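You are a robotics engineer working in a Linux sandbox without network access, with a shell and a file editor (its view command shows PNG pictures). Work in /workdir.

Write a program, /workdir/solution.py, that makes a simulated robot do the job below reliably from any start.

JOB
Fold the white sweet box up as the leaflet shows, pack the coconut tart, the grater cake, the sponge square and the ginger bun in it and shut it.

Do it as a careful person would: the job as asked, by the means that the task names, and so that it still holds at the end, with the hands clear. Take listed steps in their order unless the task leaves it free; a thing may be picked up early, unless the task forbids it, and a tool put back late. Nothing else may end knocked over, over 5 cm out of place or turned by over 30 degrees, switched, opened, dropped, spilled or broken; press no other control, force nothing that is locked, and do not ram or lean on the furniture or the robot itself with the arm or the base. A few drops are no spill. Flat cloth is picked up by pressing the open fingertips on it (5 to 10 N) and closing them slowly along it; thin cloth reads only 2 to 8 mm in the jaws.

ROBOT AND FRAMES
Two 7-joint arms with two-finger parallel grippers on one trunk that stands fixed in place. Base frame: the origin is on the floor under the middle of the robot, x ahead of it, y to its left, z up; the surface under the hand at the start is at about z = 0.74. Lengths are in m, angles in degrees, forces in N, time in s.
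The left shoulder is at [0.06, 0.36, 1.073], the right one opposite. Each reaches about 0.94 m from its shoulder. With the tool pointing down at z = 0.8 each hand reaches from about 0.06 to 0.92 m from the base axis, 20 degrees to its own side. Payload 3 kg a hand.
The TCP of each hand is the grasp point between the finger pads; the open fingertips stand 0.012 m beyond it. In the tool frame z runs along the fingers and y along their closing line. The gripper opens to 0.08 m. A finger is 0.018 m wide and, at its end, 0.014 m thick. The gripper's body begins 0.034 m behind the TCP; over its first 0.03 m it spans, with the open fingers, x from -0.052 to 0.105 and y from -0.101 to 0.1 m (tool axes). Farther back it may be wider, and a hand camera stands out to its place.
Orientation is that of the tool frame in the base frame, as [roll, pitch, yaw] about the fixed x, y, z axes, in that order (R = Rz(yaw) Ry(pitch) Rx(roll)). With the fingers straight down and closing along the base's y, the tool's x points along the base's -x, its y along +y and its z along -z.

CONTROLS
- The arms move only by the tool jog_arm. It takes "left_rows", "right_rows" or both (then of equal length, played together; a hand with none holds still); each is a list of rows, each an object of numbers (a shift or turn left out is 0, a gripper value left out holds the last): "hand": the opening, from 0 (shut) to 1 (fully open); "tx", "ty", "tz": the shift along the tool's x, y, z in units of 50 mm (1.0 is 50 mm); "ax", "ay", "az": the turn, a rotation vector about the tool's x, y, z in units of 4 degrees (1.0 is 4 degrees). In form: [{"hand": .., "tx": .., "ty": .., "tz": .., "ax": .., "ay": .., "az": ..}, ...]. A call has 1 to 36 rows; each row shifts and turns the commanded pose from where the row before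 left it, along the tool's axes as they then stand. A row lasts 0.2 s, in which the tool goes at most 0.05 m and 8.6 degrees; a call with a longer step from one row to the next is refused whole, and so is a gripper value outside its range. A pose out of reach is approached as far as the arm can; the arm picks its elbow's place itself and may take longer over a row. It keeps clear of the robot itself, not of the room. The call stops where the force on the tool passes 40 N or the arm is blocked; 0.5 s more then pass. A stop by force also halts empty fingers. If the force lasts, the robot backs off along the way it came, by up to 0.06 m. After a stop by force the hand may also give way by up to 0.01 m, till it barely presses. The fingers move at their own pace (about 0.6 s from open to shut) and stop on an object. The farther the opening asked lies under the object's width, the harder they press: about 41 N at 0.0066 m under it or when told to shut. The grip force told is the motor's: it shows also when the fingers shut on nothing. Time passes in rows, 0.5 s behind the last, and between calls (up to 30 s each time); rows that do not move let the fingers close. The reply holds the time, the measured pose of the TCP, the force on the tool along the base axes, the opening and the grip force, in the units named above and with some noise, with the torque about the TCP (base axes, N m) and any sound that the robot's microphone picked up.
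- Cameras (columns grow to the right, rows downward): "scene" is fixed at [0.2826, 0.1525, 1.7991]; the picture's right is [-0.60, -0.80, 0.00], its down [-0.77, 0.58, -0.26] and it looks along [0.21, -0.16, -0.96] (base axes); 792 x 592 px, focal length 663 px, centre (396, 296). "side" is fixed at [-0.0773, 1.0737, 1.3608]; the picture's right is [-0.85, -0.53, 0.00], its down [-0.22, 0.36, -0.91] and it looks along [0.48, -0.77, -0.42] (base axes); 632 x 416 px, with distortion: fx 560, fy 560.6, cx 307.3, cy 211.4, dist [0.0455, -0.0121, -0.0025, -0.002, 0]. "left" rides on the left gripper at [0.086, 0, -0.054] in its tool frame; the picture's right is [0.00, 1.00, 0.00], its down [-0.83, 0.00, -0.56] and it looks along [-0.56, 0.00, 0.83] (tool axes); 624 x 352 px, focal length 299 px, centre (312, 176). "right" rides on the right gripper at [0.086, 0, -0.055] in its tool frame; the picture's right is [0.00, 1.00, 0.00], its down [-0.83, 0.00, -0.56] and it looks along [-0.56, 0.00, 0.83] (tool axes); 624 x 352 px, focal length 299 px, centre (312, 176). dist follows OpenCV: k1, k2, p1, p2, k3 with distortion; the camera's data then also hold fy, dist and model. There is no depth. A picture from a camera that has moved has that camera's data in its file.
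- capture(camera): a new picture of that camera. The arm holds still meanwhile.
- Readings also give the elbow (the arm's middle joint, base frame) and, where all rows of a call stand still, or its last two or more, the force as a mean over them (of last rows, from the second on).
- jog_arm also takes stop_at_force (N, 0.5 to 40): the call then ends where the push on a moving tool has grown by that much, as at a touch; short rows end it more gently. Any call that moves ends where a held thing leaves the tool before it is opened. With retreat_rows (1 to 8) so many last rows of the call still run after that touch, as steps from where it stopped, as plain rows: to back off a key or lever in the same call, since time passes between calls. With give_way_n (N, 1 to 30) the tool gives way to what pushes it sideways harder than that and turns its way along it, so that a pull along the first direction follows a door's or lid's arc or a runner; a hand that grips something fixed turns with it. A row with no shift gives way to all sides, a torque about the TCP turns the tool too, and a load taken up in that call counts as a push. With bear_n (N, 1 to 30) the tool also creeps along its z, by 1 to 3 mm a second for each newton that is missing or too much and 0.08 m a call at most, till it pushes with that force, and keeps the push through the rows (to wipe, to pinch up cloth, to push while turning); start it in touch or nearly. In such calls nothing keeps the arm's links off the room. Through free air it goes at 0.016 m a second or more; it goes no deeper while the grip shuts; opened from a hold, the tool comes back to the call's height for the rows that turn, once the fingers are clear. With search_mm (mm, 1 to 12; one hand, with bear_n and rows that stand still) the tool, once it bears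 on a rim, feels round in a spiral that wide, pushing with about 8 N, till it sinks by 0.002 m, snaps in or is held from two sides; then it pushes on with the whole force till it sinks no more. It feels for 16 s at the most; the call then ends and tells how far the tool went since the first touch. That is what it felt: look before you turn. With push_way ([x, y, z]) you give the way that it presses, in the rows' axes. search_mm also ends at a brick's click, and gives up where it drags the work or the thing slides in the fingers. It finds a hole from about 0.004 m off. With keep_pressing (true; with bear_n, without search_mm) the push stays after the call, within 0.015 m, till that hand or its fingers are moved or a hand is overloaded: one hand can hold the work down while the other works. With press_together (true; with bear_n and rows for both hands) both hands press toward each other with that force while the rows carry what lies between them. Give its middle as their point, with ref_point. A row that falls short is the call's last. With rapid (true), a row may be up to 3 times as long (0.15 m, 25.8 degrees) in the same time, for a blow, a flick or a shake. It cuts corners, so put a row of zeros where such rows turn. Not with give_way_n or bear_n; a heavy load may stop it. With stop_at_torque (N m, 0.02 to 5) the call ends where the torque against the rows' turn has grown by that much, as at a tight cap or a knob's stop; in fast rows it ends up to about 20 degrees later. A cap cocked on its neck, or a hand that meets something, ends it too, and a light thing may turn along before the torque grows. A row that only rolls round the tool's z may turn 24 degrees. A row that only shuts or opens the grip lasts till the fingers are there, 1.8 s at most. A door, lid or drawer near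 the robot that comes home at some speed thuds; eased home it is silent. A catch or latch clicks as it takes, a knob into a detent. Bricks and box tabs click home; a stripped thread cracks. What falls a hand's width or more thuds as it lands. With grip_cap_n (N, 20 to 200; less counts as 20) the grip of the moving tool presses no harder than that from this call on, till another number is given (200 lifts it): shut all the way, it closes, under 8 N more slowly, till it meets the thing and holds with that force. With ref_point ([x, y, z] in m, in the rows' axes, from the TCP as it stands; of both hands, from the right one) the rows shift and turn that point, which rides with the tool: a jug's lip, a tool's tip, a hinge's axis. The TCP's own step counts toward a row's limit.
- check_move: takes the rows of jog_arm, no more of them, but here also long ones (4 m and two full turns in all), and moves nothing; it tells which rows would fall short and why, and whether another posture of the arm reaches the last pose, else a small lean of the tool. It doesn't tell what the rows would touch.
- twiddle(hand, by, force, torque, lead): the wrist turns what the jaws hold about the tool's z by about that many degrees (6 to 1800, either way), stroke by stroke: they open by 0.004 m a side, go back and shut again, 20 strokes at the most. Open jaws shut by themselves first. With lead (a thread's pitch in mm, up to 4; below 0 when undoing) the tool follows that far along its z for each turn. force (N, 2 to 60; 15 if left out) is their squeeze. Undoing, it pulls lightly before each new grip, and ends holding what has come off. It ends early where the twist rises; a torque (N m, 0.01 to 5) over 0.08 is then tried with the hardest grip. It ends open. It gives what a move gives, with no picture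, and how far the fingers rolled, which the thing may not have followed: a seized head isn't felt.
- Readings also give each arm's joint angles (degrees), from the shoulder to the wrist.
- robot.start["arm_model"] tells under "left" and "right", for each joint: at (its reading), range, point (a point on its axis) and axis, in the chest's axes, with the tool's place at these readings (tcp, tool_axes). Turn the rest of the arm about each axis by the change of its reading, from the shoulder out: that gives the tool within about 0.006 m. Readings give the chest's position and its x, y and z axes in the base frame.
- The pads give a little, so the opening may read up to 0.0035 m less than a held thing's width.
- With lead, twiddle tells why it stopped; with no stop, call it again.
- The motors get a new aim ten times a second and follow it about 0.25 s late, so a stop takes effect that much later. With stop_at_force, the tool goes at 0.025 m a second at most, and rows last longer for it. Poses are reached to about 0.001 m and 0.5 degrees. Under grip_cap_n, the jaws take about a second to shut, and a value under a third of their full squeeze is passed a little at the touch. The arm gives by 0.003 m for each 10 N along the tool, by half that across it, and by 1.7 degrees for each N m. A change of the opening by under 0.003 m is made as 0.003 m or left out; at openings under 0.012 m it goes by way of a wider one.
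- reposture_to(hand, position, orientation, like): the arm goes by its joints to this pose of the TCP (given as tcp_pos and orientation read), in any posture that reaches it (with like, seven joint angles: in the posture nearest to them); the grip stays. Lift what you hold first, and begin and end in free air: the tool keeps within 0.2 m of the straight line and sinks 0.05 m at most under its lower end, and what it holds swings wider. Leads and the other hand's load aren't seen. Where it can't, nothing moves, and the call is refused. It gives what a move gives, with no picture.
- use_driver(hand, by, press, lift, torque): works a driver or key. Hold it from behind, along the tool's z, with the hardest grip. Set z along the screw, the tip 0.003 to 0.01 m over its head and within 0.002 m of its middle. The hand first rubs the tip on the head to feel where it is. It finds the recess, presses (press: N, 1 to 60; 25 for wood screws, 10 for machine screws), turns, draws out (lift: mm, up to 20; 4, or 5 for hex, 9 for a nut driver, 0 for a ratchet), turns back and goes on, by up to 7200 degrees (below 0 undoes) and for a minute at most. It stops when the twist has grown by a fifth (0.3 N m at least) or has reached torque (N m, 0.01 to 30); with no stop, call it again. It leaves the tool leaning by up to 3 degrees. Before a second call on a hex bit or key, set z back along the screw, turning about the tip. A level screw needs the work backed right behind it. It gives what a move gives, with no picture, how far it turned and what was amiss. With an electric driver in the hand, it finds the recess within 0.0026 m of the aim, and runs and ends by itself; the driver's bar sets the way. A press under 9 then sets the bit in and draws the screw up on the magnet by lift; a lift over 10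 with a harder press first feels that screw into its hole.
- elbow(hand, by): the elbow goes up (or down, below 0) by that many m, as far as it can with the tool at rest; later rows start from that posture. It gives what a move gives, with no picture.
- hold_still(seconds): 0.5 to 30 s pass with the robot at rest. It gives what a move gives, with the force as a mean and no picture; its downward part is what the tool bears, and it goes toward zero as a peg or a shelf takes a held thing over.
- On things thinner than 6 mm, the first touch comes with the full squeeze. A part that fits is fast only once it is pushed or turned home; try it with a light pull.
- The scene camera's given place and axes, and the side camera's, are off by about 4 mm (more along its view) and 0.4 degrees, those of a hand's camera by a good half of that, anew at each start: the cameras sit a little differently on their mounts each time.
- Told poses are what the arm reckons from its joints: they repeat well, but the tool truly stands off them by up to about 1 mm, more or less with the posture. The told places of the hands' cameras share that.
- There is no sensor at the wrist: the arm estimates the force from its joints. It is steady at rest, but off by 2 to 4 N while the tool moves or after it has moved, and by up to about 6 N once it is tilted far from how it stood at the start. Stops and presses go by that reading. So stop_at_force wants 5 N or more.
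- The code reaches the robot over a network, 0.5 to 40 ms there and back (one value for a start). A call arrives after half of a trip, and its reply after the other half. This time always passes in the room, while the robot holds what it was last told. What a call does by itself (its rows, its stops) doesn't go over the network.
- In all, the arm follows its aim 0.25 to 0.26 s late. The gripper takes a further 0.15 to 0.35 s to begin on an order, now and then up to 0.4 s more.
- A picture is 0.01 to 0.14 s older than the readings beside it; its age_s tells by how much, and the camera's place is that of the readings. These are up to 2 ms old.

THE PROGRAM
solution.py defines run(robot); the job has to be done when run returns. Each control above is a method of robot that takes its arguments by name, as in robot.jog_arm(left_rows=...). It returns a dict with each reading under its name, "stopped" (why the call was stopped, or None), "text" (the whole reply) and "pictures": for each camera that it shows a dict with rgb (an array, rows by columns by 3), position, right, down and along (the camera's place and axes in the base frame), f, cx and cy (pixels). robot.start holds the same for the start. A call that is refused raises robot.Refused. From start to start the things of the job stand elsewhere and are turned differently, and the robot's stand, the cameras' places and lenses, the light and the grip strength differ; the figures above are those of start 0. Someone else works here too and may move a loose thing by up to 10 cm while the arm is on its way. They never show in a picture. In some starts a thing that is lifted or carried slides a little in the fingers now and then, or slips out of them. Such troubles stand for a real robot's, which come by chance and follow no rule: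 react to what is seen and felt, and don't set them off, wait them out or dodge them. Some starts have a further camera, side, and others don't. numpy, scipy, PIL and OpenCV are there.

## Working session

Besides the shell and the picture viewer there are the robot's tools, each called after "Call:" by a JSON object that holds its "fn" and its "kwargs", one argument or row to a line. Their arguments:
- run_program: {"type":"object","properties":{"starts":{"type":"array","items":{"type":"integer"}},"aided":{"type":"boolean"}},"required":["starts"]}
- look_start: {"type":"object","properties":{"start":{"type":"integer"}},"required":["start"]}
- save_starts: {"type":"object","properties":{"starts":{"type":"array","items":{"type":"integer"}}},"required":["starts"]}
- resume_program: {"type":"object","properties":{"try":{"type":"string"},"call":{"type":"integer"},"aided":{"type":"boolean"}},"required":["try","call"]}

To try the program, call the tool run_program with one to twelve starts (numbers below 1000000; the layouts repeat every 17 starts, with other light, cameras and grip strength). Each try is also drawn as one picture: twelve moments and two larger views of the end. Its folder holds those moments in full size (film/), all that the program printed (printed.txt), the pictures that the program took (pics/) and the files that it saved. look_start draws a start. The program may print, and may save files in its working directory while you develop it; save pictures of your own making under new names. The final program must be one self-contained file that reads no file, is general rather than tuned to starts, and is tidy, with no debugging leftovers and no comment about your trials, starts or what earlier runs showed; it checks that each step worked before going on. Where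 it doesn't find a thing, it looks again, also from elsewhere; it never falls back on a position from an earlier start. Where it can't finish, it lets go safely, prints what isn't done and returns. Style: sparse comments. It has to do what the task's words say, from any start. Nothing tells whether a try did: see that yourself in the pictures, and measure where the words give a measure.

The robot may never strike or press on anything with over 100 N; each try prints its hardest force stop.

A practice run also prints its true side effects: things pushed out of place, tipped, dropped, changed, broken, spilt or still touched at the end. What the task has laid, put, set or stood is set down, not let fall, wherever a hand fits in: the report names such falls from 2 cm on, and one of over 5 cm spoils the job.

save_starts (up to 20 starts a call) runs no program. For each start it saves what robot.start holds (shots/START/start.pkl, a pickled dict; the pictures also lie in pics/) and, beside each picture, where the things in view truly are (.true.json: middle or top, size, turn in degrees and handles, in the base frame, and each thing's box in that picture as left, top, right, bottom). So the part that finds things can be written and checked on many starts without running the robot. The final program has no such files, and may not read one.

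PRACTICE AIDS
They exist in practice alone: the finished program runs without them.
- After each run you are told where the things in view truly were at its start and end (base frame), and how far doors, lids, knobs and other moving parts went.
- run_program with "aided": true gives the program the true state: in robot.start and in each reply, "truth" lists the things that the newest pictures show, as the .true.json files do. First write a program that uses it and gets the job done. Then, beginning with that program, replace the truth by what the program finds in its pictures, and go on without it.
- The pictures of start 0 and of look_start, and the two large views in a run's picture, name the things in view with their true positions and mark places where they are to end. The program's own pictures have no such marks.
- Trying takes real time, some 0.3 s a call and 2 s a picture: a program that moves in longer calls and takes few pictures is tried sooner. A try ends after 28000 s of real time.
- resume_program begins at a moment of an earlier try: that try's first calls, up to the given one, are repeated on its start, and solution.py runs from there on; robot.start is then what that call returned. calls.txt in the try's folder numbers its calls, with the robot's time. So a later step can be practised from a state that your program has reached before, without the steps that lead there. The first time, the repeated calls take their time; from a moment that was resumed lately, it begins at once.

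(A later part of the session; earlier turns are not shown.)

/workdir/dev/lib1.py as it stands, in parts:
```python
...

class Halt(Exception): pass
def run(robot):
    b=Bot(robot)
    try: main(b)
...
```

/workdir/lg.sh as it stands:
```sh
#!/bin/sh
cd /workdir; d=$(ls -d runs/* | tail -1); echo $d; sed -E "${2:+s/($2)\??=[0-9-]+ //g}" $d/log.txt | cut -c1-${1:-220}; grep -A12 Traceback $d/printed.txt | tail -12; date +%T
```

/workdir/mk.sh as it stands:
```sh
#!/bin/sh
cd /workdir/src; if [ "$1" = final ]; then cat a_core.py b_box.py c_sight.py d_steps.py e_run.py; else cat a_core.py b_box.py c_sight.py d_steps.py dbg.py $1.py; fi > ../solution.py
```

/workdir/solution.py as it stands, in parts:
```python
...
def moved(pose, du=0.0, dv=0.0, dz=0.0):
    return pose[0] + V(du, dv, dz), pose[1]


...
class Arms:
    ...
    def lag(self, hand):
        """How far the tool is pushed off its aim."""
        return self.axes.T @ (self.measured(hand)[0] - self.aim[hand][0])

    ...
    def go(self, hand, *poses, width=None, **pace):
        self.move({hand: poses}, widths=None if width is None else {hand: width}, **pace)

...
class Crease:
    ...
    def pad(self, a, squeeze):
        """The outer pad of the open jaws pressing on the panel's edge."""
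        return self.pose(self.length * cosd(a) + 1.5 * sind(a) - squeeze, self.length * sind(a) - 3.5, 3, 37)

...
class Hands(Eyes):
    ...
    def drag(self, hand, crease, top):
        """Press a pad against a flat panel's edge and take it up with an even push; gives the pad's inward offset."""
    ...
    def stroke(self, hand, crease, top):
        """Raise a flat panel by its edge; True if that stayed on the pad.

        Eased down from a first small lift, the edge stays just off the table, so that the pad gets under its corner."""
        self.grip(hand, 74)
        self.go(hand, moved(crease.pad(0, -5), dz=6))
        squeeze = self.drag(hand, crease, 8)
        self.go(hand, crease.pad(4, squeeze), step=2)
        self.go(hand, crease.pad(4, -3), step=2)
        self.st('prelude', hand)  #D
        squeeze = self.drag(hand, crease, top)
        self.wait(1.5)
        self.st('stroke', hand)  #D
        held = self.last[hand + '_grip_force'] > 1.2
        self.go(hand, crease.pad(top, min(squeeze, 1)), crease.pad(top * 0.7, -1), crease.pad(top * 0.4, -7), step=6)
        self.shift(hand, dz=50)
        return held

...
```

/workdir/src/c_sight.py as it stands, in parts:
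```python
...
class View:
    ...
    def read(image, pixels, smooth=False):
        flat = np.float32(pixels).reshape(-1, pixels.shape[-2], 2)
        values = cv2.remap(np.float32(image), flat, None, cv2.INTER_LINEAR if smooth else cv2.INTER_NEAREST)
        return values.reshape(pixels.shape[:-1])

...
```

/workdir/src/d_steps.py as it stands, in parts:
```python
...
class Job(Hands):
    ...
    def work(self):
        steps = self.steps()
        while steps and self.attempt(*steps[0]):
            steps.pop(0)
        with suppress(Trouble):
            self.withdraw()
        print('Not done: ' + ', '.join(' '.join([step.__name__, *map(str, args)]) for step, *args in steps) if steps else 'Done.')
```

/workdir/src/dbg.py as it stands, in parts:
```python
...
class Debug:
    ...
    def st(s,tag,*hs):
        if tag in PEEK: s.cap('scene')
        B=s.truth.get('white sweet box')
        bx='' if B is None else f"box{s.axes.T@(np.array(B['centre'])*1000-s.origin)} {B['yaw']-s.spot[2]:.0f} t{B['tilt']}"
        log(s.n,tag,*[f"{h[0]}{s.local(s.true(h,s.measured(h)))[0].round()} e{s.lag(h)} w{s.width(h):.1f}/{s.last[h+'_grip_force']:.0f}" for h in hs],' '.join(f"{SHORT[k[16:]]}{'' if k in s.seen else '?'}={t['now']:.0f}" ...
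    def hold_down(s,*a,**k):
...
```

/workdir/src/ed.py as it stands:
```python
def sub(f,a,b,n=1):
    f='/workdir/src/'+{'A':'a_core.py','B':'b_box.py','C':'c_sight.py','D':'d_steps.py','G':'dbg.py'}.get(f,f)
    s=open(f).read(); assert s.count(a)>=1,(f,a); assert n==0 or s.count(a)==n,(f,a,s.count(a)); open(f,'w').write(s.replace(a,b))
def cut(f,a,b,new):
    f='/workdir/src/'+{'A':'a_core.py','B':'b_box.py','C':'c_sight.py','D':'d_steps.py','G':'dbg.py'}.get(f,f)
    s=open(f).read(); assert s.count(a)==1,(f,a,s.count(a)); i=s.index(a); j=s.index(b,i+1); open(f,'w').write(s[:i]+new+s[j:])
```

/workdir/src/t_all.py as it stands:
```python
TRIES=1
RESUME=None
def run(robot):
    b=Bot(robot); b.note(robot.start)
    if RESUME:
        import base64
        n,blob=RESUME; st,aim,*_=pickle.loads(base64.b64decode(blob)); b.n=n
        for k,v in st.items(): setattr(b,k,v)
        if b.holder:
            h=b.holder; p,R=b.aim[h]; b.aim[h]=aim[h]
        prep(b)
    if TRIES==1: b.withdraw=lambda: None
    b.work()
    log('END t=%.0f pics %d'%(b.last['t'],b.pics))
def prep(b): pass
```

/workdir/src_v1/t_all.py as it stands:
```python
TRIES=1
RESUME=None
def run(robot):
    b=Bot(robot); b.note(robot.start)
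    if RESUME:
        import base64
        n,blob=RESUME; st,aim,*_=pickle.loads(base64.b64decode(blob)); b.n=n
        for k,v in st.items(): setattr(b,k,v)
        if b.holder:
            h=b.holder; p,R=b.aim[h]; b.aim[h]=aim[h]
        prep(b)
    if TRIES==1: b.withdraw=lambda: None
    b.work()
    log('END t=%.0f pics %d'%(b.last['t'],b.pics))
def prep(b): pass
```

```bash
cd /workdir && ./lg.sh 200 | head -62
```

```text
runs/128_start22
39 == fold_side 1 t=68
39 plan r (-45, -45, 225, 35, 180) room 30
42 look rs d1 sh0.98 [615. 232. -31.] err[ 0.  -0.7  0. ]  0.6s
45 hold r[-50. -49.  18.] e[0.1 0.6 7.8] w70.1/0  box[-0.9  1.5  1. ] -0 t0
45 plan l 0 room 37
48 look lr d0 sh0.93 [615. 233. -31.] err[-0.8 -1.5  0. ]  0.3s
52 drag 0 4.5 l[92. 25. 15.] e[3.  0.5 2.8] w74.9/4 r[-50. -49.  18.] e[-0.5  1.2  7.8] w70.1/1  box[-0.9  1.2  1. ] -0 t0
53 drag 4 4.7 l[91. 26. 16.] e[2.3 1.  1.1] w74.9/3 r[-51. -49.  18.] e[-1.3  1.5  7.6] w70.1/1 RS=2 box[-2.3  1.5  1. ] -0 t0
54 drag 8 5.6 l[90. 26. 19.] e[2.5 1.1 0.5] w74.9/4 r[-52. -49.  18.] e[-1.7  1.4  7.6] w70.1/1 RS=5 box[-2.8  2.4  1. ] -0 t0
56 prelude l[96. 25. 16.] e[-0.2 -0.1  0.5] w73.9/0  box[-2.8  2.4  1. ] -0 t0
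58 drag 0 4.5 l[91. 25. 15.] e[ 1.8 -0.   3.3] w74.2/1 r[-52. -49.  18.] e[-1.8  1.5  7.6] w70.1/0  box[-2.8  2.4  1. ] -0 t0
59 drag 4 5.5 l[90. 25. 16.] e[2.  0.2 1.1] w74.9/3 r[-52. -48.  17.] e[-1.8  1.8  7.5] w70.1/1 RS=2 box[-2.8  2.4  1. ] 1 t0
60 drag 8 6.5 l[89. 26. 20.] e[2.3 0.8 1. ] w75.2/4 r[-52. -48.  17.] e[-2.2  1.8  7.5] w70.1/0 RS=6 box[-3.6  1.9  1. ] 1 t0
61 drag 12 7.4 l[88. 26. 22.] e[2.2 1.3 0.2] w75.2/4 r[-53. -48.  18.] e[-3.1  1.8  8. ] w69.8/0 RS=8 box[-5.   2.2  1. ] 1 t0
62 drag 16 8.4 l[83. 25. 25.] e[-0.7  0.2 -0.1] w73.9/0 r[-53. -48.  18.] e[-3.3  1.9  7.9] w69.8/0  box[-5.   2.2  1. ] 1 t0
63 drag 20 9.4 l[81. 25. 29.] e[-0.9 -0.1  0.7] w73.9/0 r[-53. -48.  18.] e[-3.2  1.9  7.9] w69.8/0  box[-5.   2.2  1. ] 1 t0
64 drag 24 10.4 l[79. 25. 32.] e[-0.5 -0.1  0.4] w73.9/0 r[-53. -48.  18.] e[-3.2  1.9  7.9] w69.8/0  box[-5.   2.2  1. ] 1 t0
65 drag 31 11.4 l[76. 25. 37.] e[-0.4  0.2 -0.2] w73.9/0 r[-53. -48.  18.] e[-3.1  2.   7.9] w69.8/0  box[-5.   2.2  1. ] 1 t0
66 drag 38 12.4 l[71. 25. 42.] e[-0.2  0.2  0. ] w73.9/0 r[-53. -48.  18.] e[-3.1  2.   7.9] w69.8/0  box[-5.   2.2  1. ] 1 t0
67 drag 45 13.4 l[67. 25. 47.] e[-0.1 -0.2  0.5] w73.9/0 r[-53. -48.  18.] e[-3.1  2.   7.9] w69.8/0  box[-5.   2.2  1. ] 1 t0
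68 drag 53 14.4 l[61. 25. 50.] e[-0.1 -0.1 -0.2] w73.9/0 r[-53. -48.  18.] e[-3.   2.   7.9] w69.8/0  box[-5.   2.2  1. ] 1 t0
69 stroke l[61. 25. 50.] e[ 0.1 -0.1 -0.2] w73.9/0  box[-5.   2.2  1. ] 1 t0
73 look lr d4 sh0.95 [612. 234. -30.] err[ 0.2 -2.9 -0.1] RS=0(0)~1.9 0.6s
77 drag 0 4.5 l[92. 25. 15.] e[ 2.7 -0.2  3.1] w74.9/2 r[-50. -47.  18.] e[-2.8  2.2  8. ] w69.8/0  box[-1.6  2.4  1. ] 0 t0
78 drag 4 5.0 l[92. 25. 17.] e[ 2.9 -0.   1.2] w74.9/3 r[-50. -47.  18.] e[-3.   2.2  7.9] w69.8/0 RS=1 box[-2.2  3.2  1. ] 0 t0
79 drag 8 5.3 l[91. 26. 19.] e[ 2.7  0.6 -0. ] w74.9/4 r[-50. -47.  18.] e[-3.2  2.2  8. ] w69.8/0 RS=4 box[-2.2  3.2  1. ] 0 t0
81 prelude l[96. 25. 15.] e[-0.4 -0.2  0.1] w73.9/0  box[-2.2  3.2  1. ] 1 t0
83 drag 0 4.5 l[91. 25. 15.] e[ 2.1 -0.2  2.9] w74.6/2 r[-50. -47.  18.] e[-3.2  2.2  7.9] w69.8/0  box[-2.2  3.2  1. ] 0 t0
84 drag 4 5.5 l[90. 25. 16.] e[2.3 0.  0.6] w74.9/3 r[-51. -47.  18.] e[-3.3  2.2  8. ] w69.8/0 RS=2 box[-2.2  3.2  1. ] 1 t0
85 drag 8 6.4 l[90. 26. 19.] e[2.5 0.9 0.5] w74.9/4 r[-51. -47.  18.] e[-3.6  2.2  7.7] w69.8/0 RS=5 box[-3.5  3.6  1. ] 1 t0
86 drag 12 7.1 l[88. 26. 23.] e[2.5 1.1 0.6] w75.2/4 r[-51. -47.  17.] e[-3.7  2.2  7.6] w69.8/0 RS=9 box[-3.5  3.6  1. ] 1 t0
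87 drag 16 7.8 l[84. 25. 25.] e[ 0.  -0.1 -0.2] w73.9/0 r[-51. -47.  17.] e[-3.8  2.3  7.6] w69.8/0  box[-4.9  3.9  1. ] 1 t0
88 drag 20 8.8 l[82. 25. 28.] e[-0.6 -0.1 -0.3] w73.9/0 r[-51. -47.  17.] e[-3.8  2.3  7.6] w69.8/0  box[-4.9  3.9  1. ] 1 t0
89 drag 24 9.8 l[80. 25. 31.] e[-0.   0.3 -0.3] w73.9/0 r[-51. -47.  17.] e[-3.8  2.3  7.6] w69.8/0  box[-4.9  3.9  1. ] 1 t0
90 drag 31 10.8 l[76. 25. 38.] e[-0.4  0.1  0.5] w73.9/0 r[-51. -47.  17.] e[-3.7  2.4  7.6] w69.8/0  box[-4.9  3.9  1. ] 1 t0
91 drag 38 11.8 l[72. 25. 42.] e[ 0.2  0.2 -0.6] w73.9/0 r[-51. -47.  17.] e[-3.7  2.4  7.6] w69.8/0  box[-4.4  3.1  1. ] 1 t0
92 drag 45 12.8 l[67. 25. 47.] e[-0.1  0.1 -0. ] w73.9/0 r[-51. -47.  17.] e[-3.6  2.4  7.6] w69.8/0  box[-4.4  3.1  1. ] 1 t0
93 drag 53 13.8 l[62. 26. 50.] e[ 0.1  0.6 -0.3] w73.9/0 r[-51. -47.  17.] e[-3.6  2.4  7.6] w69.8/0  box[-3.5  3.6  1. ] 1 t0
94 stroke l[62. 25. 50.] e[-0.1  0.4 -0.2] w73.9/0  box[-3.5  3.6  1. ] 1 t0
98 look lr d4 sh0.93 [610. 236. -29.] err[-1.2 -3.5 -0.1] RS=0(0)~2.0 0.6s
102 drag 0 4.5 l[92. 25. 15.] e[ 3.3 -0.   2.8] w74.6/3 r[-49. -46.  17.] e[-3.2  2.5  7.6] w69.8/0  box[-0.6  3.6  1. ] -0 t0
103 drag 4 4.4 l[91. 26. 16.] e[2.  0.7 0.2] w74.9/4 r[-49. -46.  17.] e[-3.5  2.4  7.6] w69.8/0  box[-2.  4.  1.] 1 t0
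104 drag 8 5.4 l[91. 26. 20.] e[3.  0.8 1. ] w75.2/4 r[-49. -46.  17.] e[-3.7  2.3  7.6] w69.8/0 RS=5 box[-2.  4.  1.] 1 t0
106 prelude l[96. 25. 15.] e[-0.5  0.3 -0.1] w73.9/0  box[-2.  4.  1.] 1 t0
108 drag 0 4.5 l[91. 25. 15.] e[ 2.1 -0.1  2.9] w74.6/3 r[-49. -46.  17.] e[-3.6  2.3  7.6] w69.8/0  box[-2.  4.  1.] 1 t0
109 drag 4 5.5 l[90. 25. 16.] e[2.3 0.1 0.7] w75.2/4 r[-49. -46.  17.] e[-3.8  2.3  7.6] w69.4/0 RS=1 box[-2.  4.  1.] 1 t0
110 drag 8 6.4 l[89. 26. 19.] e[2.4 0.7 0.7] w75.2/5 r[-49. -46.  17.] e[-4.1  2.3  7.6] w69.4/0 RS=5 box[-3.3  4.4  1. ] 1 t0
111 drag 12 7.2 l[88. 26. 22.] e[2.5 1.4 0.1] w75.2/5 r[-50. -46.  18.] e[-4.2  2.4  7.9] w69.4/0 RS=9 box[-4.2  3.9  1. ] 2 t0
112 drag 16 7.9 l[83. 25. 25.] e[-0.9 -0.5 -0.5] w73.9/0 r[-49. -46.  18.] e[-3.7  2.2  7.9] w69.4/0  box[-4.2  3.9  1. ] 2 t0
113 drag 20 8.9 l[82. 25. 29.] e[-0.7 -0.   0. ] w73.9/0 r[-49. -46.  18.] e[-3.6  2.2  7.8] w69.4/0  box[-4.2  3.9  1. ] 2 t0
114 drag 24 9.9 l[80. 25. 32.] e[-0.5  0.  -0.1] w73.9/0 r[-49. -46.  18.] e[-3.6  2.2  7.8] w69.4/0  box[-4.2  3.9  1. ] 2 t0
115 drag 31 10.9 l[76. 25. 37.] e[-0.5  0.3 -0.5] w73.9/0 r[-49. -46.  18.] e[-3.6  2.2  7.8] w69.4/0  box[-4.2  3.9  1. ] 2 t0
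116 drag 38 11.9 l[72. 25. 42.] e[-0.4 -0.3 -0.6] w73.9/0 r[-49. -46.  18.] e[-3.6  2.3  7.8] w69.4/0  box[-4.2  3.9  1. ] 2 t0
117 drag 45 12.9 l[67. 25. 46.] e[ 0.  -0.  -0.2] w73.9/0 r[-49. -46.  18.] e[-3.5  2.2  7.8] w69.4/0  box[-4.2  3.9  1. ] 2 t0
118 drag 53 13.9 l[61. 25. 51.] e[-0.6  0.  -0.1] w73.9/0 r[-49. -46.  18.] e[-3.5  2.2  7.7] w69.4/0  box[-4.2  3.9  1. ] 2 t0
119 stroke l[61. 25. 50.] e[-0.6 -0.  -0.6] w73.9/0  box[-4.2  3.9  1. ] 2 t0
123 look lr d4 sh0.94 [607. 237. -27.] err[-0.6 -4.3 -0.2] RS=0(0)~2.0 0.7s
127 drag 0 4.5 l[92. 25. 15.] e[3.1 0.1 2.8] w74.6/2 r[-47. -45.  17.] e[-3.1  2.3  7.7] w69.4/0  box[-1.5  4.   1. ] 0 t0
128 drag 4 4.6 l[91. 25. 15.] e[ 2.4  0.3 -0.1] w74.9/4 r[-47. -45.  17.] e[-3.4  2.3  7.7] w69.8/0  box[-1.5  4.   1. ] 0 t0
129 drag 8 5.4 l[91. 26. 19.] e[2.6 1.1 0.3] w75.2/4 r[-48. -45.  17.] e[-3.6  2.3  7.7] w69.8/0 RS=5 box[-1.9  4.9  1. ] 1 t0
131 prelude l[96. 25. 15.] e[-0.6  0.1  0.2] w73.6/0  box[-2.8  4.5  1. ] 1 t0
```

```bash
cd /workdir && PYTHONPATH=src python - <<'E'
from ed import *
sub('D','''        self.go(hand, moved(crease.pad(0, -5), dz=6))
        squeeze = self.drag(hand, crease, 8)
''','''        self.go(hand, moved(crease.pad(0, -5), dz=6))
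        self.go(hand, crease.pad(0, -4), step=3)
        self.st('table', hand)  #D
        crease.point[2] += np.clip(self.lag(hand)[2] - 2, -1.5, 2)
        squeeze = self.drag(hand, crease, 8)
''')
sub('G',"{t['now']:.0f}\" for k,t","{t['now']:.{int(abs(t['now'])<4)}f}\" for k,t")
sub('G',"abs(t['now'])>.7","abs(t['now'])>.3")
E
./mk.sh t_all; echo "PEEK=('drag',)
Bot.flip=lambda *s: 1/0" >> solution.py; grep -n "int(abs" src/dbg.py | cut -c1-60
```

```text
64:        log(s.n,tag,*[f"{h[0]}{s.local(s.true(h,s.measure
```

Call:
{"fn": "run_program", "kwargs": {
  "starts": [22,26,4,14],
  "aided": true
}}

```text
start 22: the program crashed; ended at 125 s after 83 calls; force stops 0; side effects: none; picture: runs/129_start22/film.png
truly, at the start (base frame, m): white sweet box middle [0.615, 0.233, 0.741], turned -31.0 degrees; coconut tart middle [0.789, -0.263, 0.762], turned 23.0 degrees; white sweet box inside top [0.616, 0.235, 0.743], turned -31.0 degrees; grater cake middle [0.757, -0.187, 0.762], turned 27.0 degrees; sponge square middle [0.725, -0.112, 0.762], turned 18.0 degrees; ginger bun middle [0.693, -0.036, 0.762], turned 23.0 degrees; white sweet box left side middle [0.524, 0.288, 0.741], turned to 0.0 degrees (shut 90.0, open 0.0); white sweet box front wall middle [0.558, 0.138, 0.741], turned to -0.0 degrees (shut 90.0, open 0.0); white sweet box left front ear middle [0.466, 0.191, 0.741], turned to -0.0 degrees (shut 90.0, open 0.0); white sweet box wall top middle [0.544, 0.114, 0.741], turned to -0.0 degrees (shut 90.0, open 0.0); white sweet box inner wall middle [0.53, 0.09, 0.741], turned to 0.0 degrees (shut 90.0, open 0.0); white sweet box left back ear middle [0.581, 0.383, 0.741], turned to 0.0 degrees (shut 90.0, open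 0.0); white sweet box back wall middle [0.672, 0.329, 0.741], turned to -0.0 degrees (shut 90.0, open 0.0); white sweet box right side middle [0.706, 0.179, 0.741], turned to 0.0 degrees (shut 90.0, open 0.0); white sweet box right front ear middle [0.648, 0.082, 0.741], turned to -0.0 degrees (shut 90.0, open 0.0); cooling board middle [0.741, -0.149, 0.746], turned 23.0 degrees
truly, at the end (base frame, m): white sweet box middle [0.61, 0.236, 0.741], turned -30.0 degrees; coconut tart middle [0.789, -0.263, 0.762], turned 23.0 degrees; white sweet box inside top [0.611, 0.237, 0.743], turned -30.0 degrees; grater cake middle [0.757, -0.187, 0.762], turned 27.0 degrees; sponge square middle [0.725, -0.112, 0.762], turned 18.0 degrees; ginger bun middle [0.693, -0.036, 0.762], turned 23.0 degrees; white sweet box right side middle [0.7, 0.185, 0.752], turned to 25.6 degrees (shut 90.0, open 0.0); white sweet box right front ear middle [0.645, 0.087, 0.752], turned to 0.0 degrees (shut 90.0, open 0.0); white sweet box right back ear middle [0.755, 0.281, 0.752], turned to 0.0 degrees (shut 90.0, open 0.0); white sweet box front wall middle [0.555, 0.139, 0.742], turned to 0.1 degrees (shut 90.0, open 0.0); white sweet box back wall middle [0.665, 0.333, 0.742], turned to 0.0 degrees (shut 90.0, open 0.0); white sweet box wall top middle [0.541, 0.115, 0.742], turned to -0.0 degrees (shut 90.0, open 0.0); white sweet box inner wall middle [0.528, 0.091, 0.742], turned to -0.0 degrees (shut 90.0, open 0.0); white sweet box right lid wing middle [0.802, 0.38, 0.742], turned to 0.0 degrees (shut 90.0, open 0.0); white sweet box left side middle [0.518, 0.288, 0.742], turned to 0.1 degrees (shut 90.0, open 0.0); white sweet box lid middle [0.717, 0.425, 0.742], turned to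 -0.0 degrees (shut 90.0, open 0.0)
truly, parts that move: white sweet box left side turns from 90 (shut) to 0 (open) degrees: 0 at the start, 0 to 0.3 on the way, 0.1 at the end; white sweet box front wall turns from 90 (shut) to 0 (open) degrees: -0 at the start, -0 to 0.1 on the way, 0.1 at the end; white sweet box left front ear turns from 90 (shut) to 0 (open) degrees: -0 at the start, -0 to 0.1 on the way, 0 at the end; white sweet box wall top turns from 90 (shut) to 0 (open) degrees: -0 at the start, -0 to -0 on the way, -0 at the end; white sweet box inner wall turns from 90 (shut) to 0 (open) degrees: 0 at the start, 0 to 0 on the way, -0 at the end; white sweet box left back ear turns from 90 (shut) to 0 (open) degrees: 0 at the start, 0 to 0 on the way, 0 at the end; white sweet box back wall turns from 90 (shut) to 0 (open) degrees: -0 at the start, -0 to -0 on the way, 0 at the end; white sweet box right side turns from 90 (shut) to 0 (open) degrees: 0 at the start, 0 to 53.2 on the way, 25.6 at the end
Traceback (most recent call last):
  File "solution.py", line 2079, in run
    b.work()
    ~~~~~~^^
  File "solution.py", line 1983, in work
    while steps and self.attempt(*steps[0]):
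                    ~~~~~~~~~~~~^^^^^^^^^^^
  File "solution.py", line 1972, in attempt
    self.once(step, *args)
    ~~~~~~~~~^^^^^^^^^^^^^
  File "solution.py", line 2062, in once
    pickle.dump((s.state(),s.aim,{k:x for k,x in s.last.items() if k not in ('pictures','text','truth')}),open(f'state{s.n}.pkl','wb')); super().once(step,*args)
                                                                                                                                         ~~~~~~~~~~~~^^^^^^^^^^^^
  File "solution.py", line 1447, in once
    step(*args)
    ~~~~^^^^^^^
  File "solution.py", line 1499, in fold_side
    a, depth = self.flip(hand, side(s, roll), self.angles[name])
               ~~~~~~~~~^^^^^^^^^^^^^^^^^^^^^^^^^^^^^^^^^^^^^^^^
  File "solution.py", line 2083, in <lambda>
    Bot.flip=lambda *s: 1/0
                        ~^~
ZeroDivisionError: division by zero

start 26: the program crashed; ended at 109 s after 80 calls; force stops 0; side effects: none; picture: runs/129_start26/film.png
truly, at the start (base frame, m): white sweet box middle [0.636, 0.156, 0.741], turned 10.0 degrees; coconut tart middle [0.817, -0.266, 0.762], turned 109.0 degrees; white sweet box inside top [0.636, 0.158, 0.743], turned 10.0 degrees; grater cake middle [0.74, -0.294, 0.762], turned 113.0 degrees; sponge square middle [0.663, -0.321, 0.762], turned 104.0 degrees; ginger bun middle [0.585, -0.348, 0.762], turned 109.0 degrees; white sweet box right side middle [0.741, 0.175, 0.741], turned to 0.0 degrees (shut 90.0, open 0.0); white sweet box back wall middle [0.617, 0.266, 0.741], turned to -0.0 degrees (shut 90.0, open 0.0); white sweet box right back ear middle [0.721, 0.284, 0.741], turned to 0.0 degrees (shut 90.0, open 0.0); white sweet box front wall middle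 [0.656, 0.047, 0.741], turned to -0.0 degrees (shut 90.0, open 0.0); white sweet box left side middle [0.532, 0.138, 0.741], turned to 0.0 degrees (shut 90.0, open 0.0); white sweet box right front ear middle [0.76, 0.064, 0.741], turned to -0.0 degrees (shut 90.0, open 0.0); white sweet box left back ear middle [0.512, 0.247, 0.741], turned to 0.0 degrees (shut 90.0, open 0.0); white sweet box wall top middle [0.66, 0.019, 0.741], turned to -0.0 degrees (shut 90.0, open 0.0); white sweet box inner wall middle [0.665, -0.008, 0.741], turned to 0.0 degrees (shut 90.0, open 0.0); white sweet box left front ear middle [0.551, 0.027, 0.741], turned to -0.0 degrees (shut 90.0, open 0.0)
truly, at the end (base frame, m): white sweet box middle [0.632, 0.154, 0.741], turned 11.0 degrees; coconut tart middle [0.817, -0.266, 0.762], turned 109.0 degrees; white sweet box inside top [0.631, 0.156, 0.743], turned 11.0 degrees; grater cake middle [0.74, -0.294, 0.762], turned 113.0 degrees; sponge square middle [0.663, -0.321, 0.762], turned 104.0 degrees; ginger bun middle [0.585, -0.348, 0.762], turned 109.0 degrees; white sweet box right side middle [0.733, 0.175, 0.752], turned to 25.2 degrees (shut 90.0, open 0.0); white sweet box right back ear middle [0.711, 0.283, 0.752], turned to 0.0 degrees (shut 90.0, open 0.0); white sweet box right front ear middle [0.755, 0.065, 0.752], turned to 0.0 degrees (shut 90.0, open 0.0); white sweet box back wall middle [0.61, 0.263, 0.741], turned to -0.0 degrees (shut 90.0, open 0.0); white sweet box front wall middle [0.654, 0.045, 0.742], turned to 0.0 degrees (shut 90.0, open 0.0); white sweet box wall top middle [0.659, 0.018, 0.742], turned to -0.0 degrees (shut 90.0, open 0.0); leaflet middle [0.983, 0.135, 0.873], turned -97.0 degrees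; white sweet box inner wall middle [0.665, -0.009, 0.742], turned to -0.0 degrees (shut 90.0, open 0.0); white sweet box right lid wing middle [0.682, 0.39, 0.741], turned to -0.0 degrees (shut 90.0, open 0.0); white sweet box left side middle [0.527, 0.133, 0.742], turned to 0.1 degrees (shut 90.0, open 0.0)
truly, parts that move: white sweet box right side turns from 90 (shut) to 0 (open) degrees: 0 at the start, 0 to 52.6 on the way, 25.2 at the end; white sweet box back wall turns from 90 (shut) to 0 (open) degrees: -0 at the start, -0 to -0 on the way, -0 at the end; white sweet box right back ear turns from 90 (shut) to 0 (open) degrees: 0 at the start, 0 to 0 on the way, 0 at the end; white sweet box front wall turns from 90 (shut) to 0 (open) degrees: -0 at the start, -0 to -0 on the way, 0 at the end; white sweet box left side turns from 90 (shut) to 0 (open) degrees: 0 at the start, 0 to 0.2 on the way, 0.1 at the end; white sweet box right front ear turns from 90 (shut) to 0 (open) degrees: -0 at the start, -0 to -0 on the way, 0 at the end; white sweet box left back ear turns from 90 (shut) to 0 (open) degrees: 0 at the start, 0 to 0 on the way, 0 at the end; white sweet box wall top turns from 90 (shut) to 0 (open) degrees: -0 at the start, -0 to -0 on the way, -0 at the end
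Traceback (most recent call last):
  File "solution.py", line 2079, in run
    b.work()
    ~~~~~~^^
  File "solution.py", line 1983, in work
    while steps and self.attempt(*steps[0]):
                    ~~~~~~~~~~~~^^^^^^^^^^^
  File "solution.py", line 1972, in attempt
    self.once(step, *args)
    ~~~~~~~~~^^^^^^^^^^^^^
  File "solution.py", line 2062, in once
    pickle.dump((s.state(),s.aim,{k:x for k,x in s.last.items() if k not in ('pictures','text','truth')}),open(f'state{s.n}.pkl','wb')); super().once(step,*args)
                                                                                                                                         ~~~~~~~~~~~~^^^^^^^^^^^^
  File "solution.py", line 1447, in once
    step(*args)
    ~~~~^^^^^^^
  File "solution.py", line 1499, in fold_side
    a, depth = self.flip(hand, side(s, roll), self.angles[name])
               ~~~~~~~~~^^^^^^^^^^^^^^^^^^^^^^^^^^^^^^^^^^^^^^^^
  File "solution.py", line 2083, in <lambda>
    Bot.flip=lambda *s: 1/0
                        ~^~
ZeroDivisionError: division by zero

start 4: the program crashed; ended at 99 s after 74 calls; force stops 0; side effects: none; picture: runs/129_start4/film.png
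truly, at the start (base frame, m): white sweet box middle [0.65, 0.253, 0.741], turned 14.0 degrees; coconut tart middle [0.616, -0.118, 0.762], turned 177.0 degrees; white sweet box inside top [0.65, 0.254, 0.743], turned 14.0 degrees; grater cake middle [0.612, -0.2, 0.762], turned -179.0 degrees; sponge square middle [0.607, -0.282, 0.762], turned 172.0 degrees; ginger bun middle [0.602, -0.364, 0.762], turned 177.0 degrees; cooling board middle [0.609, -0.241, 0.746], turned 177.0 degrees; white sweet box left front ear middle [0.574, 0.118, 0.741], turned to -0.0 degrees (shut 90.0, open 0.0); white sweet box left side middle [0.547, 0.227, 0.741], turned to 0.0 degrees (shut 90.0, open 0.0); white sweet box front wall middle [0.677, 0.144, 0.741], turned to -0.0 degrees (shut 90.0, open 0.0); white sweet box wall top middle [0.683, 0.117, 0.741], turned to -0.0 degrees (shut 90.0, open 0.0); white sweet box inner wall middle [0.69, 0.091, 0.741], turned to 0.0 degrees (shut 90.0, open 0.0); white sweet box left back ear middle [0.521, 0.335, 0.741], turned to 0.0 degrees (shut 90.0, open 0.0); white sweet box right front ear middle [0.78, 0.168, 0.741], turned to -0.0 degrees (shut 90.0, open 0.0); white sweet box back wall middle [0.624, 0.361, 0.741], turned to -0.0 degrees (shut 90.0, open 0.0); white sweet box right side middle [0.754, 0.278, 0.741], turned to 0.0 degrees (shut 90.0, open 0.0)
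truly, at the end (base frame, m): white sweet box middle [0.617, 0.244, 0.741], turned 14.0 degrees; coconut tart middle [0.616, -0.118, 0.762], turned 177.0 degrees; white sweet box inside top [0.617, 0.246, 0.743], turned 14.0 degrees; grater cake middle [0.612, -0.2, 0.762], turned -179.0 degrees; sponge square middle [0.607, -0.282, 0.762], turned 172.0 degrees; ginger bun middle [0.602, -0.364, 0.762], turned 177.0 degrees; white sweet box right side middle [0.718, 0.269, 0.752], turned to 25.1 degrees (shut 90.0, open 0.0); white sweet box right back ear middle [0.692, 0.376, 0.752], turned to 0.0 degrees (shut 90.0, open 0.0); white sweet box right front ear middle [0.745, 0.159, 0.752], turned to 0.0 degrees (shut 90.0, open 0.0); white sweet box back wall middle [0.591, 0.352, 0.742], turned to 0.0 degrees (shut 90.0, open 0.0); white sweet box front wall middle [0.644, 0.136, 0.742], turned to 0.1 degrees (shut 90.0, open 0.0); white sweet box wall top middle [0.65, 0.109, 0.742], turned to -0.0 degrees (shut 90.0, open 0.0); white sweet box inner wall middle [0.657, 0.082, 0.742], turned to -0.0 degrees (shut 90.0, open 0.0); white sweet box right lid wing middle [0.659, 0.481, 0.742], turned to -0.0 degrees (shut 90.0, open 0.0); white sweet box left side middle [0.514, 0.219, 0.742], turned to 0.1 degrees (shut 90.0, open 0.0); white sweet box lid middle [0.566, 0.455, 0.742], turned to -0.0 degrees (shut 90.0, open 0.0)
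truly, parts that move: white sweet box left front ear turns from 90 (shut) to 0 (open) degrees: -0 at the start, -0 to -0 on the way, 0 at the end; white sweet box left side turns from 90 (shut) to 0 (open) degrees: 0 at the start, 0 to 0.7 on the way, 0.1 at the end; white sweet box front wall turns from 90 (shut) to 0 (open) degrees: -0 at the start, -0 to 0.1 on the way, 0.1 at the end; white sweet box wall top turns from 90 (shut) to 0 (open) degrees: -0 at the start, -0 to -0 on the way, -0 at the end; white sweet box inner wall turns from 90 (shut) to 0 (open) degrees: 0 at the start, 0 to 0 on the way, -0 at the end; white sweet box left back ear turns from 90 (shut) to 0 (open) degrees: 0 at the start, 0 to 0 on the way, 0 at the end; white sweet box right front ear turns from 90 (shut) to 0 (open) degrees: -0 at the start, -0 to -0 on the way, 0 at the end; white sweet box back wall turns from 90 (shut) to 0 (open) degrees: -0 at the start, -0 to 0.2 on the way, 0 at the end
Traceback (most recent call last):
  File "solution.py", line 2079, in run
    b.work()
    ~~~~~~^^
  File "solution.py", line 1983, in work
    while steps and self.attempt(*steps[0]):
                    ~~~~~~~~~~~~^^^^^^^^^^^
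  File "solution.py", line 1972, in attempt
    self.once(step, *args)
    ~~~~~~~~~^^^^^^^^^^^^^
  File "solution.py", line 2062, in once
    pickle.dump((s.state(),s.aim,{k:x for k,x in s.last.items() if k not in ('pictures','text','truth')}),open(f'state{s.n}.pkl','wb')); super().once(step,*args)
                                                                                                                                         ~~~~~~~~~~~~^^^^^^^^^^^^
  File "solution.py", line 1447, in once
    step(*args)
    ~~~~^^^^^^^
  File "solution.py", line 1499, in fold_side
    a, depth = self.flip(hand, side(s, roll), self.angles[name])
               ~~~~~~~~~^^^^^^^^^^^^^^^^^^^^^^^^^^^^^^^^^^^^^^^^
  File "solution.py", line 2083, in <lambda>
    Bot.flip=lambda *s: 1/0
                        ~^~
ZeroDivisionError: division by zero

start 14: the program crashed; ended at 107 s after 79 calls; force stops 0; side effects: none; picture: runs/129_start14/film.png
truly, at the start (base frame, m): white sweet box middle [0.564, 0.172, 0.741], turned 41.0 degrees; coconut tart middle [0.489, -0.227, 0.762], turned -61.0 degrees; white sweet box inside top [0.563, 0.173, 0.743], turned 41.0 degrees; grater cake middle [0.561, -0.188, 0.762], turned -57.0 degrees; sponge square middle [0.633, -0.148, 0.762], turned -66.0 degrees; ginger bun middle [0.705, -0.108, 0.762], turned -61.0 degrees; cooling board middle [0.597, -0.168, 0.746], turned -61.0 degrees; white sweet box right front ear middle [0.718, 0.156, 0.741], turned to -0.0 degrees (shut 90.0, open 0.0); white sweet box front wall middle [0.637, 0.087, 0.741], turned to -0.0 degrees (shut 90.0, open 0.0); white sweet box right side middle [0.644, 0.241, 0.741], turned to -0.0 degrees (shut 90.0, open 0.0); white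 sweet box wall top middle [0.655, 0.066, 0.741], turned to -0.0 degrees (shut 90.0, open 0.0); leaflet middle [0.892, 0.222, 0.873], turned -89.0 degrees; white sweet box inner wall middle [0.673, 0.045, 0.741], turned to 0.0 degrees (shut 90.0, open 0.0); white sweet box left front ear middle [0.557, 0.017, 0.741], turned to -0.0 degrees (shut 90.0, open 0.0); white sweet box left side middle [0.484, 0.102, 0.741], turned to 0.0 degrees (shut 90.0, open 0.0); white sweet box right back ear middle [0.572, 0.325, 0.741], turned to 0.0 degrees (shut 90.0, open 0.0)
truly, at the end (base frame, m): white sweet box middle [0.563, 0.169, 0.742], turned 41.0 degrees; coconut tart middle [0.489, -0.227, 0.762], turned -61.0 degrees; white sweet box inside top [0.562, 0.17, 0.743], turned 41.0 degrees; grater cake middle [0.561, -0.188, 0.762], turned -57.0 degrees; sponge square middle [0.633, -0.148, 0.762], turned -66.0 degrees; ginger bun middle [0.705, -0.108, 0.762], turned -61.0 degrees; white sweet box right side middle [0.642, 0.238, 0.749], turned to 18.9 degrees (shut 90.0, open 0.0); white sweet box right back ear middle [0.569, 0.321, 0.749], turned to 0.0 degrees (shut 90.0, open 0.0); white sweet box right front ear middle [0.716, 0.153, 0.749], turned to 0.0 degrees (shut 90.0, open 0.0); white sweet box back wall middle [0.49, 0.253, 0.742], turned to -0.0 degrees (shut 90.0, open 0.0); white sweet box front wall middle [0.637, 0.085, 0.742], turned to 0.1 degrees (shut 90.0, open 0.0); white sweet box wall top middle [0.655, 0.064, 0.742], turned to -0.0 degrees (shut 90.0, open 0.0); white sweet box inner wall middle [0.673, 0.043, 0.742], turned to -0.0 degrees (shut 90.0, open 0.0); leaflet middle [0.892, 0.222, 0.873], turned -89.0 degrees; white sweet box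 right lid wing middle [0.491, 0.398, 0.741], turned to -0.0 degrees (shut 90.0, open 0.0); white sweet box left side middle [0.484, 0.099, 0.742], turned to 0.4 degrees (shut 90.0, open 0.0)
truly, parts that move: white sweet box right front ear turns from 90 (shut) to 0 (open) degrees: -0 at the start, -0 to -0 on the way, 0 at the end; white sweet box front wall turns from 90 (shut) to 0 (open) degrees: -0 at the start, -0 to 0.1 on the way, 0.1 at the end; white sweet box right side turns from 90 (shut) to 0 (open) degrees: -0 at the start, -0 to 41.2 on the way, 18.9 at the end; white sweet box wall top turns from 90 (shut) to 0 (open) degrees: -0 at the start, -0 to -0 on the way, -0 at the end; white sweet box inner wall turns from 90 (shut) to 0 (open) degrees: 0 at the start, 0 to 0 on the way, -0 at the end; white sweet box left front ear turns from 90 (shut) to 0 (open) degrees: -0 at the start, -0 to 0.1 on the way, -0 at the end; white sweet box left side turns from 90 (shut) to 0 (open) degrees: 0 at the start, 0 to 0.8 on the way, 0.4 at the end; white sweet box right back ear turns from 90 (shut) to 0 (open) degrees: 0 at the start, 0 to 0 on the way, 0 at the end
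Traceback (most recent call last):
  File "solution.py", line 2079, in run
    b.work()
    ~~~~~~^^
  File "solution.py", line 1983, in work
    while steps and self.attempt(*steps[0]):
                    ~~~~~~~~~~~~^^^^^^^^^^^
  File "solution.py", line 1972, in attempt
    self.once(step, *args)
    ~~~~~~~~~^^^^^^^^^^^^^
  File "solution.py", line 2062, in once
    pickle.dump((s.state(),s.aim,{k:x for k,x in s.last.items() if k not in ('pictures','text','truth')}),open(f'state{s.n}.pkl','wb')); super().once(step,*args)
                                                                                                                                         ~~~~~~~~~~~~^^^^^^^^^^^^
  File "solution.py", line 1447, in once
    step(*args)
    ~~~~^^^^^^^
  File "solution.py", line 1499, in fold_side
    a, depth = self.flip(hand, side(s, roll), self.angles[name])
               ~~~~~~~~~^^^^^^^^^^^^^^^^^^^^^^^^^^^^^^^^^^^^^^^^
  File "solution.py", line 2083, in <lambda>
    Bot.flip=lambda *s: 1/0
                        ~^~
ZeroDivisionError: division by zero
```

```bash
cd /workdir && python - <<'E'
s=open('src/t_all.py').read()
s=s.replace("    b.work()\n","    with suppress(Halt): b.work()\n")
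s="class Halt(Exception): pass\ndef halt(*a,**k): raise Halt\n"+s
open('src/t_all.py','w').write(s)
E
for k in 22 26 4 14; do echo "## $k"; grep -E "table|drag|prelude|stroke" runs/129_start$k/log.txt | sed -E 's/ r\[[^]]*\] e(\[[^]]*\]) w[0-9.\/]*/ r\1/; s/box.*//' | cut -c1-110; done
```

```text
## 22
51 table l[98. 24. 14.] e[ 0.5 -0.8  2.5] w73.9/0  
53 drag 0 4.5 l[92. 25. 14.] e[2.5 0.4 1.9] w74.6/3 r[-0.5  1.4  8. ]  
54 drag 4 5.2 l[90. 26. 17.] e[1.8 0.9 0.8] w74.6/3 r[-1.6  1.5  8.1] RS=2.7 
55 drag 8 6.2 l[89. 26. 20.] e[2.1 1.  0.5] w74.9/4 r[-2.   1.7  8.1] RS=6 
57 prelude l[97. 25. 16.] e[-0.1 -0.3  0.2] w73.9/0 RS=1.3 
59 drag 0 4.5 l[91. 25. 14.] e[ 1.4 -0.4  1.7] w74.2/1 r[-2.2  1.5  8.4] RS=1.3 
60 drag 4 5.5 l[89. 25. 16.] e[ 1.1 -0.3  0.1] w74.6/2 r[-2.3  1.6  8.4] RS=2.9 
61 drag 8 6.5 l[89. 25. 19.] e[1.6 0.2 0.2] w74.9/4 r[-2.4  1.6  8.5] RS=7 
62 drag 12 7.5 l[88. 26. 22.] e[ 2.2  0.7 -0.6] w75.2/4 r[-2.8  1.6  8.4] RS=10 
63 drag 16 8.5 l[85. 26. 25.] e[ 1.8  1.3 -0.3] w75.2/5 r[-3.4  1.7  8.4] RS=14 
64 drag 20 9.5 l[84. 27. 29.] e[2.3 1.5 0. ] w75.2/4 r[-3.9  2.   8.3] RS=18 
65 drag 24 10.0 l[82. 27. 33.] e[2.2 1.6 0.6] w75.2/5 r[-4.2  1.9  8.3] RS=23 
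66 drag 31 10.3 l[79. 26. 39.] e[2.2 1.4 1.3] w75.2/4 r[-4.3  1.9  8.3] RS=31 
67 drag 38 10.4 l[76. 26. 44.] e[2.4 1.4 1.5] w74.9/3 r[-4.3  1.9  8.3] RS=39 
68 drag 45 10.1 l[72. 26. 49.] e[2.1 1.  1.4] w74.9/3 r[-4.3  1.9  8.3] RS=46 
69 drag 53 10.2 l[68. 26. 53.] e[2.2 0.5 1.3] w74.9/3 r[-4.3  1.9  8.3] RS=53 
70 stroke l[68. 26. 53.] e[2.2 0.5 1.3] w74.9/3 RS=53 
## 26
51 table l[98. 25. 15.] e[ 0.2 -0.2  2.9] w73.6/0  
53 drag 0 4.5 l[93. 25. 15.] e[3.7 0.4 2. ] w74.9/5 r[0.4 0.4 8.1]  
54 drag 4 4.0 l[92. 26. 17.] e[2.  1.1 0.3] w74.9/4 r[0.1 0.4 8. ] RS=2.2 
55 drag 8 5.0 l[91. 27. 20.] e[2.4 2.  0.7] w75.2/4 r[0.2 0.4 8.1] RS=6 
57 prelude l[96. 25. 16.] e[-0.6 -0.3  0.1] w73.9/0 RS=0.9 
59 drag 0 4.5 l[91. 25. 15.] e[ 2.3 -0.3  1.7] w74.6/2 r[0.3 0.3 8. ] RS=0.9 
60 drag 4 5.4 l[91. 26. 17.] e[2.5 0.8 0.3] w74.9/4 r[0.1 0.5 8.1] RS=2.8 
61 drag 8 6.1 l[90. 26. 20.] e[2.7 1.4 0.5] w74.9/4 r[0.1 0.7 8.1] RS=7 
62 drag 12 6.5 l[89. 27. 23.] e[ 2.5  2.4 -0.4] w74.9/5 r[0.  0.8 8. ] RS=10 
63 drag 16 7.2 l[88. 28. 26.] e[ 3.   2.9 -0.4] w75.2/5 r[-0.1  0.9  8.1] RS=14 
64 drag 20 7.4 l[87. 28. 29.] e[ 3.   2.9 -0.1] w75.2/5 r[-0.2  0.9  8.1] RS=18 
65 drag 24 7.3 l[86. 28. 33.] e[2.7 2.9 0.3] w75.2/4 r[-0.3  0.8  8. ] RS=22 
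66 drag 31 7.1 l[83. 28. 38.] e[2.7 2.6 0.3] w74.9/4 r[-0.3  0.8  8. ] RS=30 
67 drag 38 6.6 l[80. 28. 44.] e[2.5 2.6 0.6] w74.9/4 r[-0.3  0.8  8. ] RS=37 
68 drag 45 6.3 l[76. 27. 49.] e[2.3 2.3 0.9] w74.6/3 r[-0.3  0.7  8. ] RS=44 
69 drag 53 6.2 l[71. 26. 53.] e[1.8 1.5 1.5] w74.6/3 r[-0.3  0.7  8. ] RS=53 
70 stroke l[71. 26. 53.] e[1.8 1.5 1.5] w74.6/3 RS=53 
## 4
45 table l[98. 25. 14.] e[0.4 0.3 2.6] w73.1/0  
47 drag 0 4.5 l[92. 26. 14.] e[2.8 1.3 1.9] w74.5/4 r[0.2 0.1 8.2]  
48 drag 4 4.9 l[91. 26. 17.] e[2.7 1.4 0.8] w74.5/4 r[-0.   0.   8.2] RS=2.8 
49 drag 8 5.4 l[91. 27. 20.] e[2.8 1.6 0.4] w74.8/5 r[-0.1 -0.   8.4] RS=6 
51 prelude l[96. 25. 16.] e[-0.5  0.1  0.2] w73.1/0 RS=1.2 
53 drag 0 4.5 l[92. 25. 14.] e[2.8 0.3 1.9] w74.2/4 r[-0.  -0.   8.4] RS=1.1 
54 drag 4 4.9 l[91. 26. 16.] e[2.5 1.  0.4] w74.5/4 r[-0.2  0.1  8.4] RS=3.2 
55 drag 8 5.6 l[90. 27. 20.] e[2.7 1.7 0.3] w74.5/4 r[-0.3  0.2  8.4] RS=7 
56 drag 12 6.2 l[90. 27. 23.] e[3.  2.  0.5] w74.5/5 r[-0.4  0.3  8.5] RS=11 
57 drag 16 6.3 l[89. 27. 26.] e[3.  2.2 0.4] w74.5/5 r[-0.4  0.5  8.6] LS=0.4 RS=13 
58 drag 20 6.5 l[88. 28. 29.] e[3.2 2.9 0.1] w74.5/5 r[-0.8  0.7  8.8] LS=0.7 RS=16 
59 drag 24 6.2 l[87. 27. 32.] e[2.9 2.4 0.1] w74.5/4 r[-0.8  0.6  8.7] LS=0.7 RS=20 
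60 drag 31 5.8 l[84. 28. 37.] e[ 2.5  2.6 -0.2] w74.2/4 r[-0.8  0.6  8.5] LS=0.4 RS=29 
61 drag 38 5.5 l[81. 27. 43.] e[2.1 2.4 0.6] w74.2/3 r[-0.7  0.5  8.4] RS=37 
62 drag 45 5.6 l[77. 27. 48.] e[2.3 2.4 0.7] w74.2/3 r[-0.7  0.5  8.4] RS=44 
63 drag 53 5.6 l[72. 27. 52.] e[1.9 1.9 1.2] w73.9/2 r[-0.7  0.5  8.4] RS=52 
64 stroke l[72. 27. 53.] e[1.8 1.8 1.3] w73.9/3 RS=52 
## 14
50 table l[99. 25. 14.] e[ 0.8 -0.2  2.5] w73.7/0  
52 drag 0 4.5 l[93. 25. 14.] e[3.3 0.2 2. ] w75.6/3 r[ 0.7 -0.5  8.1]  
53 drag 4 4.4 l[93. 26. 16.] e[3.3 0.5 0. ] w75.4/4 r[ 0.5 -0.5  8.1] RS=1.5 
54 drag 8 4.2 l[92. 26. 19.] e[ 2.9  0.9 -0.3] w75.6/3 r[ 0.5 -0.5  8.1] RS=5 
56 prelude l[96. 25. 16.] e[-0.5  0.2  0.5] w73.9/0 RS=1.3 
58 drag 0 4.5 l[93. 25. 14.] e[3.6 0.2 1.8] w75.2/2 r[ 0.6 -0.5  8.1] RS=1.2 
59 drag 4 4.1 l[92. 25. 16.] e[ 2.8  0.2 -0.2] w75.4/3 r[ 0.6 -0.5  8.1] RS=2.6 
60 drag 8 4.6 l[92. 26. 19.] e[ 3.   0.7 -0.5] w75.4/3 r[ 0.5 -0.4  8.1] RS=6 
61 drag 12 4.8 l[91. 26. 22.] e[ 3.   1.3 -0.5] w75.4/3 r[ 0.4 -0.3  8.1] RS=10 
62 drag 16 5.0 l[91. 26. 24.] e[ 3.3  1.4 -1.3] w75.6/4 r[ 0.4 -0.3  8.2] RS=12 
63 drag 20 4.8 l[90. 27. 28.] e[ 3.4  1.6 -1.1] w75.6/4 r[ 0.3 -0.2  8.4] RS=14 LS=0.6 
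64 drag 24 4.3 l[89. 27. 31.] e[ 3.5  1.6 -1.1] w75.6/3 r[ 0.3 -0.2  8.5] RS=17 LS=0.8 
65 drag 31 3.3 l[87. 26. 36.] e[ 3.2  1.5 -1.3] w75.4/3 r[ 0.4 -0.3  8.3] RS=25 LS=0.8 
66 drag 38 2.4 l[84. 26. 42.] e[ 2.6  1.4 -1. ] w75.2/3 r[ 0.4 -0.3  8.2] RS=34 LS=0.8 
67 drag 45 2.0 l[81. 26. 46.] e[ 2.4  1.3 -0.8] w75.2/3 r[ 0.4 -0.3  8.1] RS=41 LS=0.6 
68 drag 53 1.8 l[74. 25. 52.] e[ 0.2 -0.1  0.6] w73.9/0 r[ 0.5 -0.4  8.1] RS=19 LS=0.5 
69 stroke l[74. 25. 52.] e[0.4 0.2 0.6] w73.9/0 RS=19 LS=0.5 
```

```bash
cd /workdir && ./mk.sh t_all; echo "TRIES=4" >> solution.py
```

```text
(no output)
```

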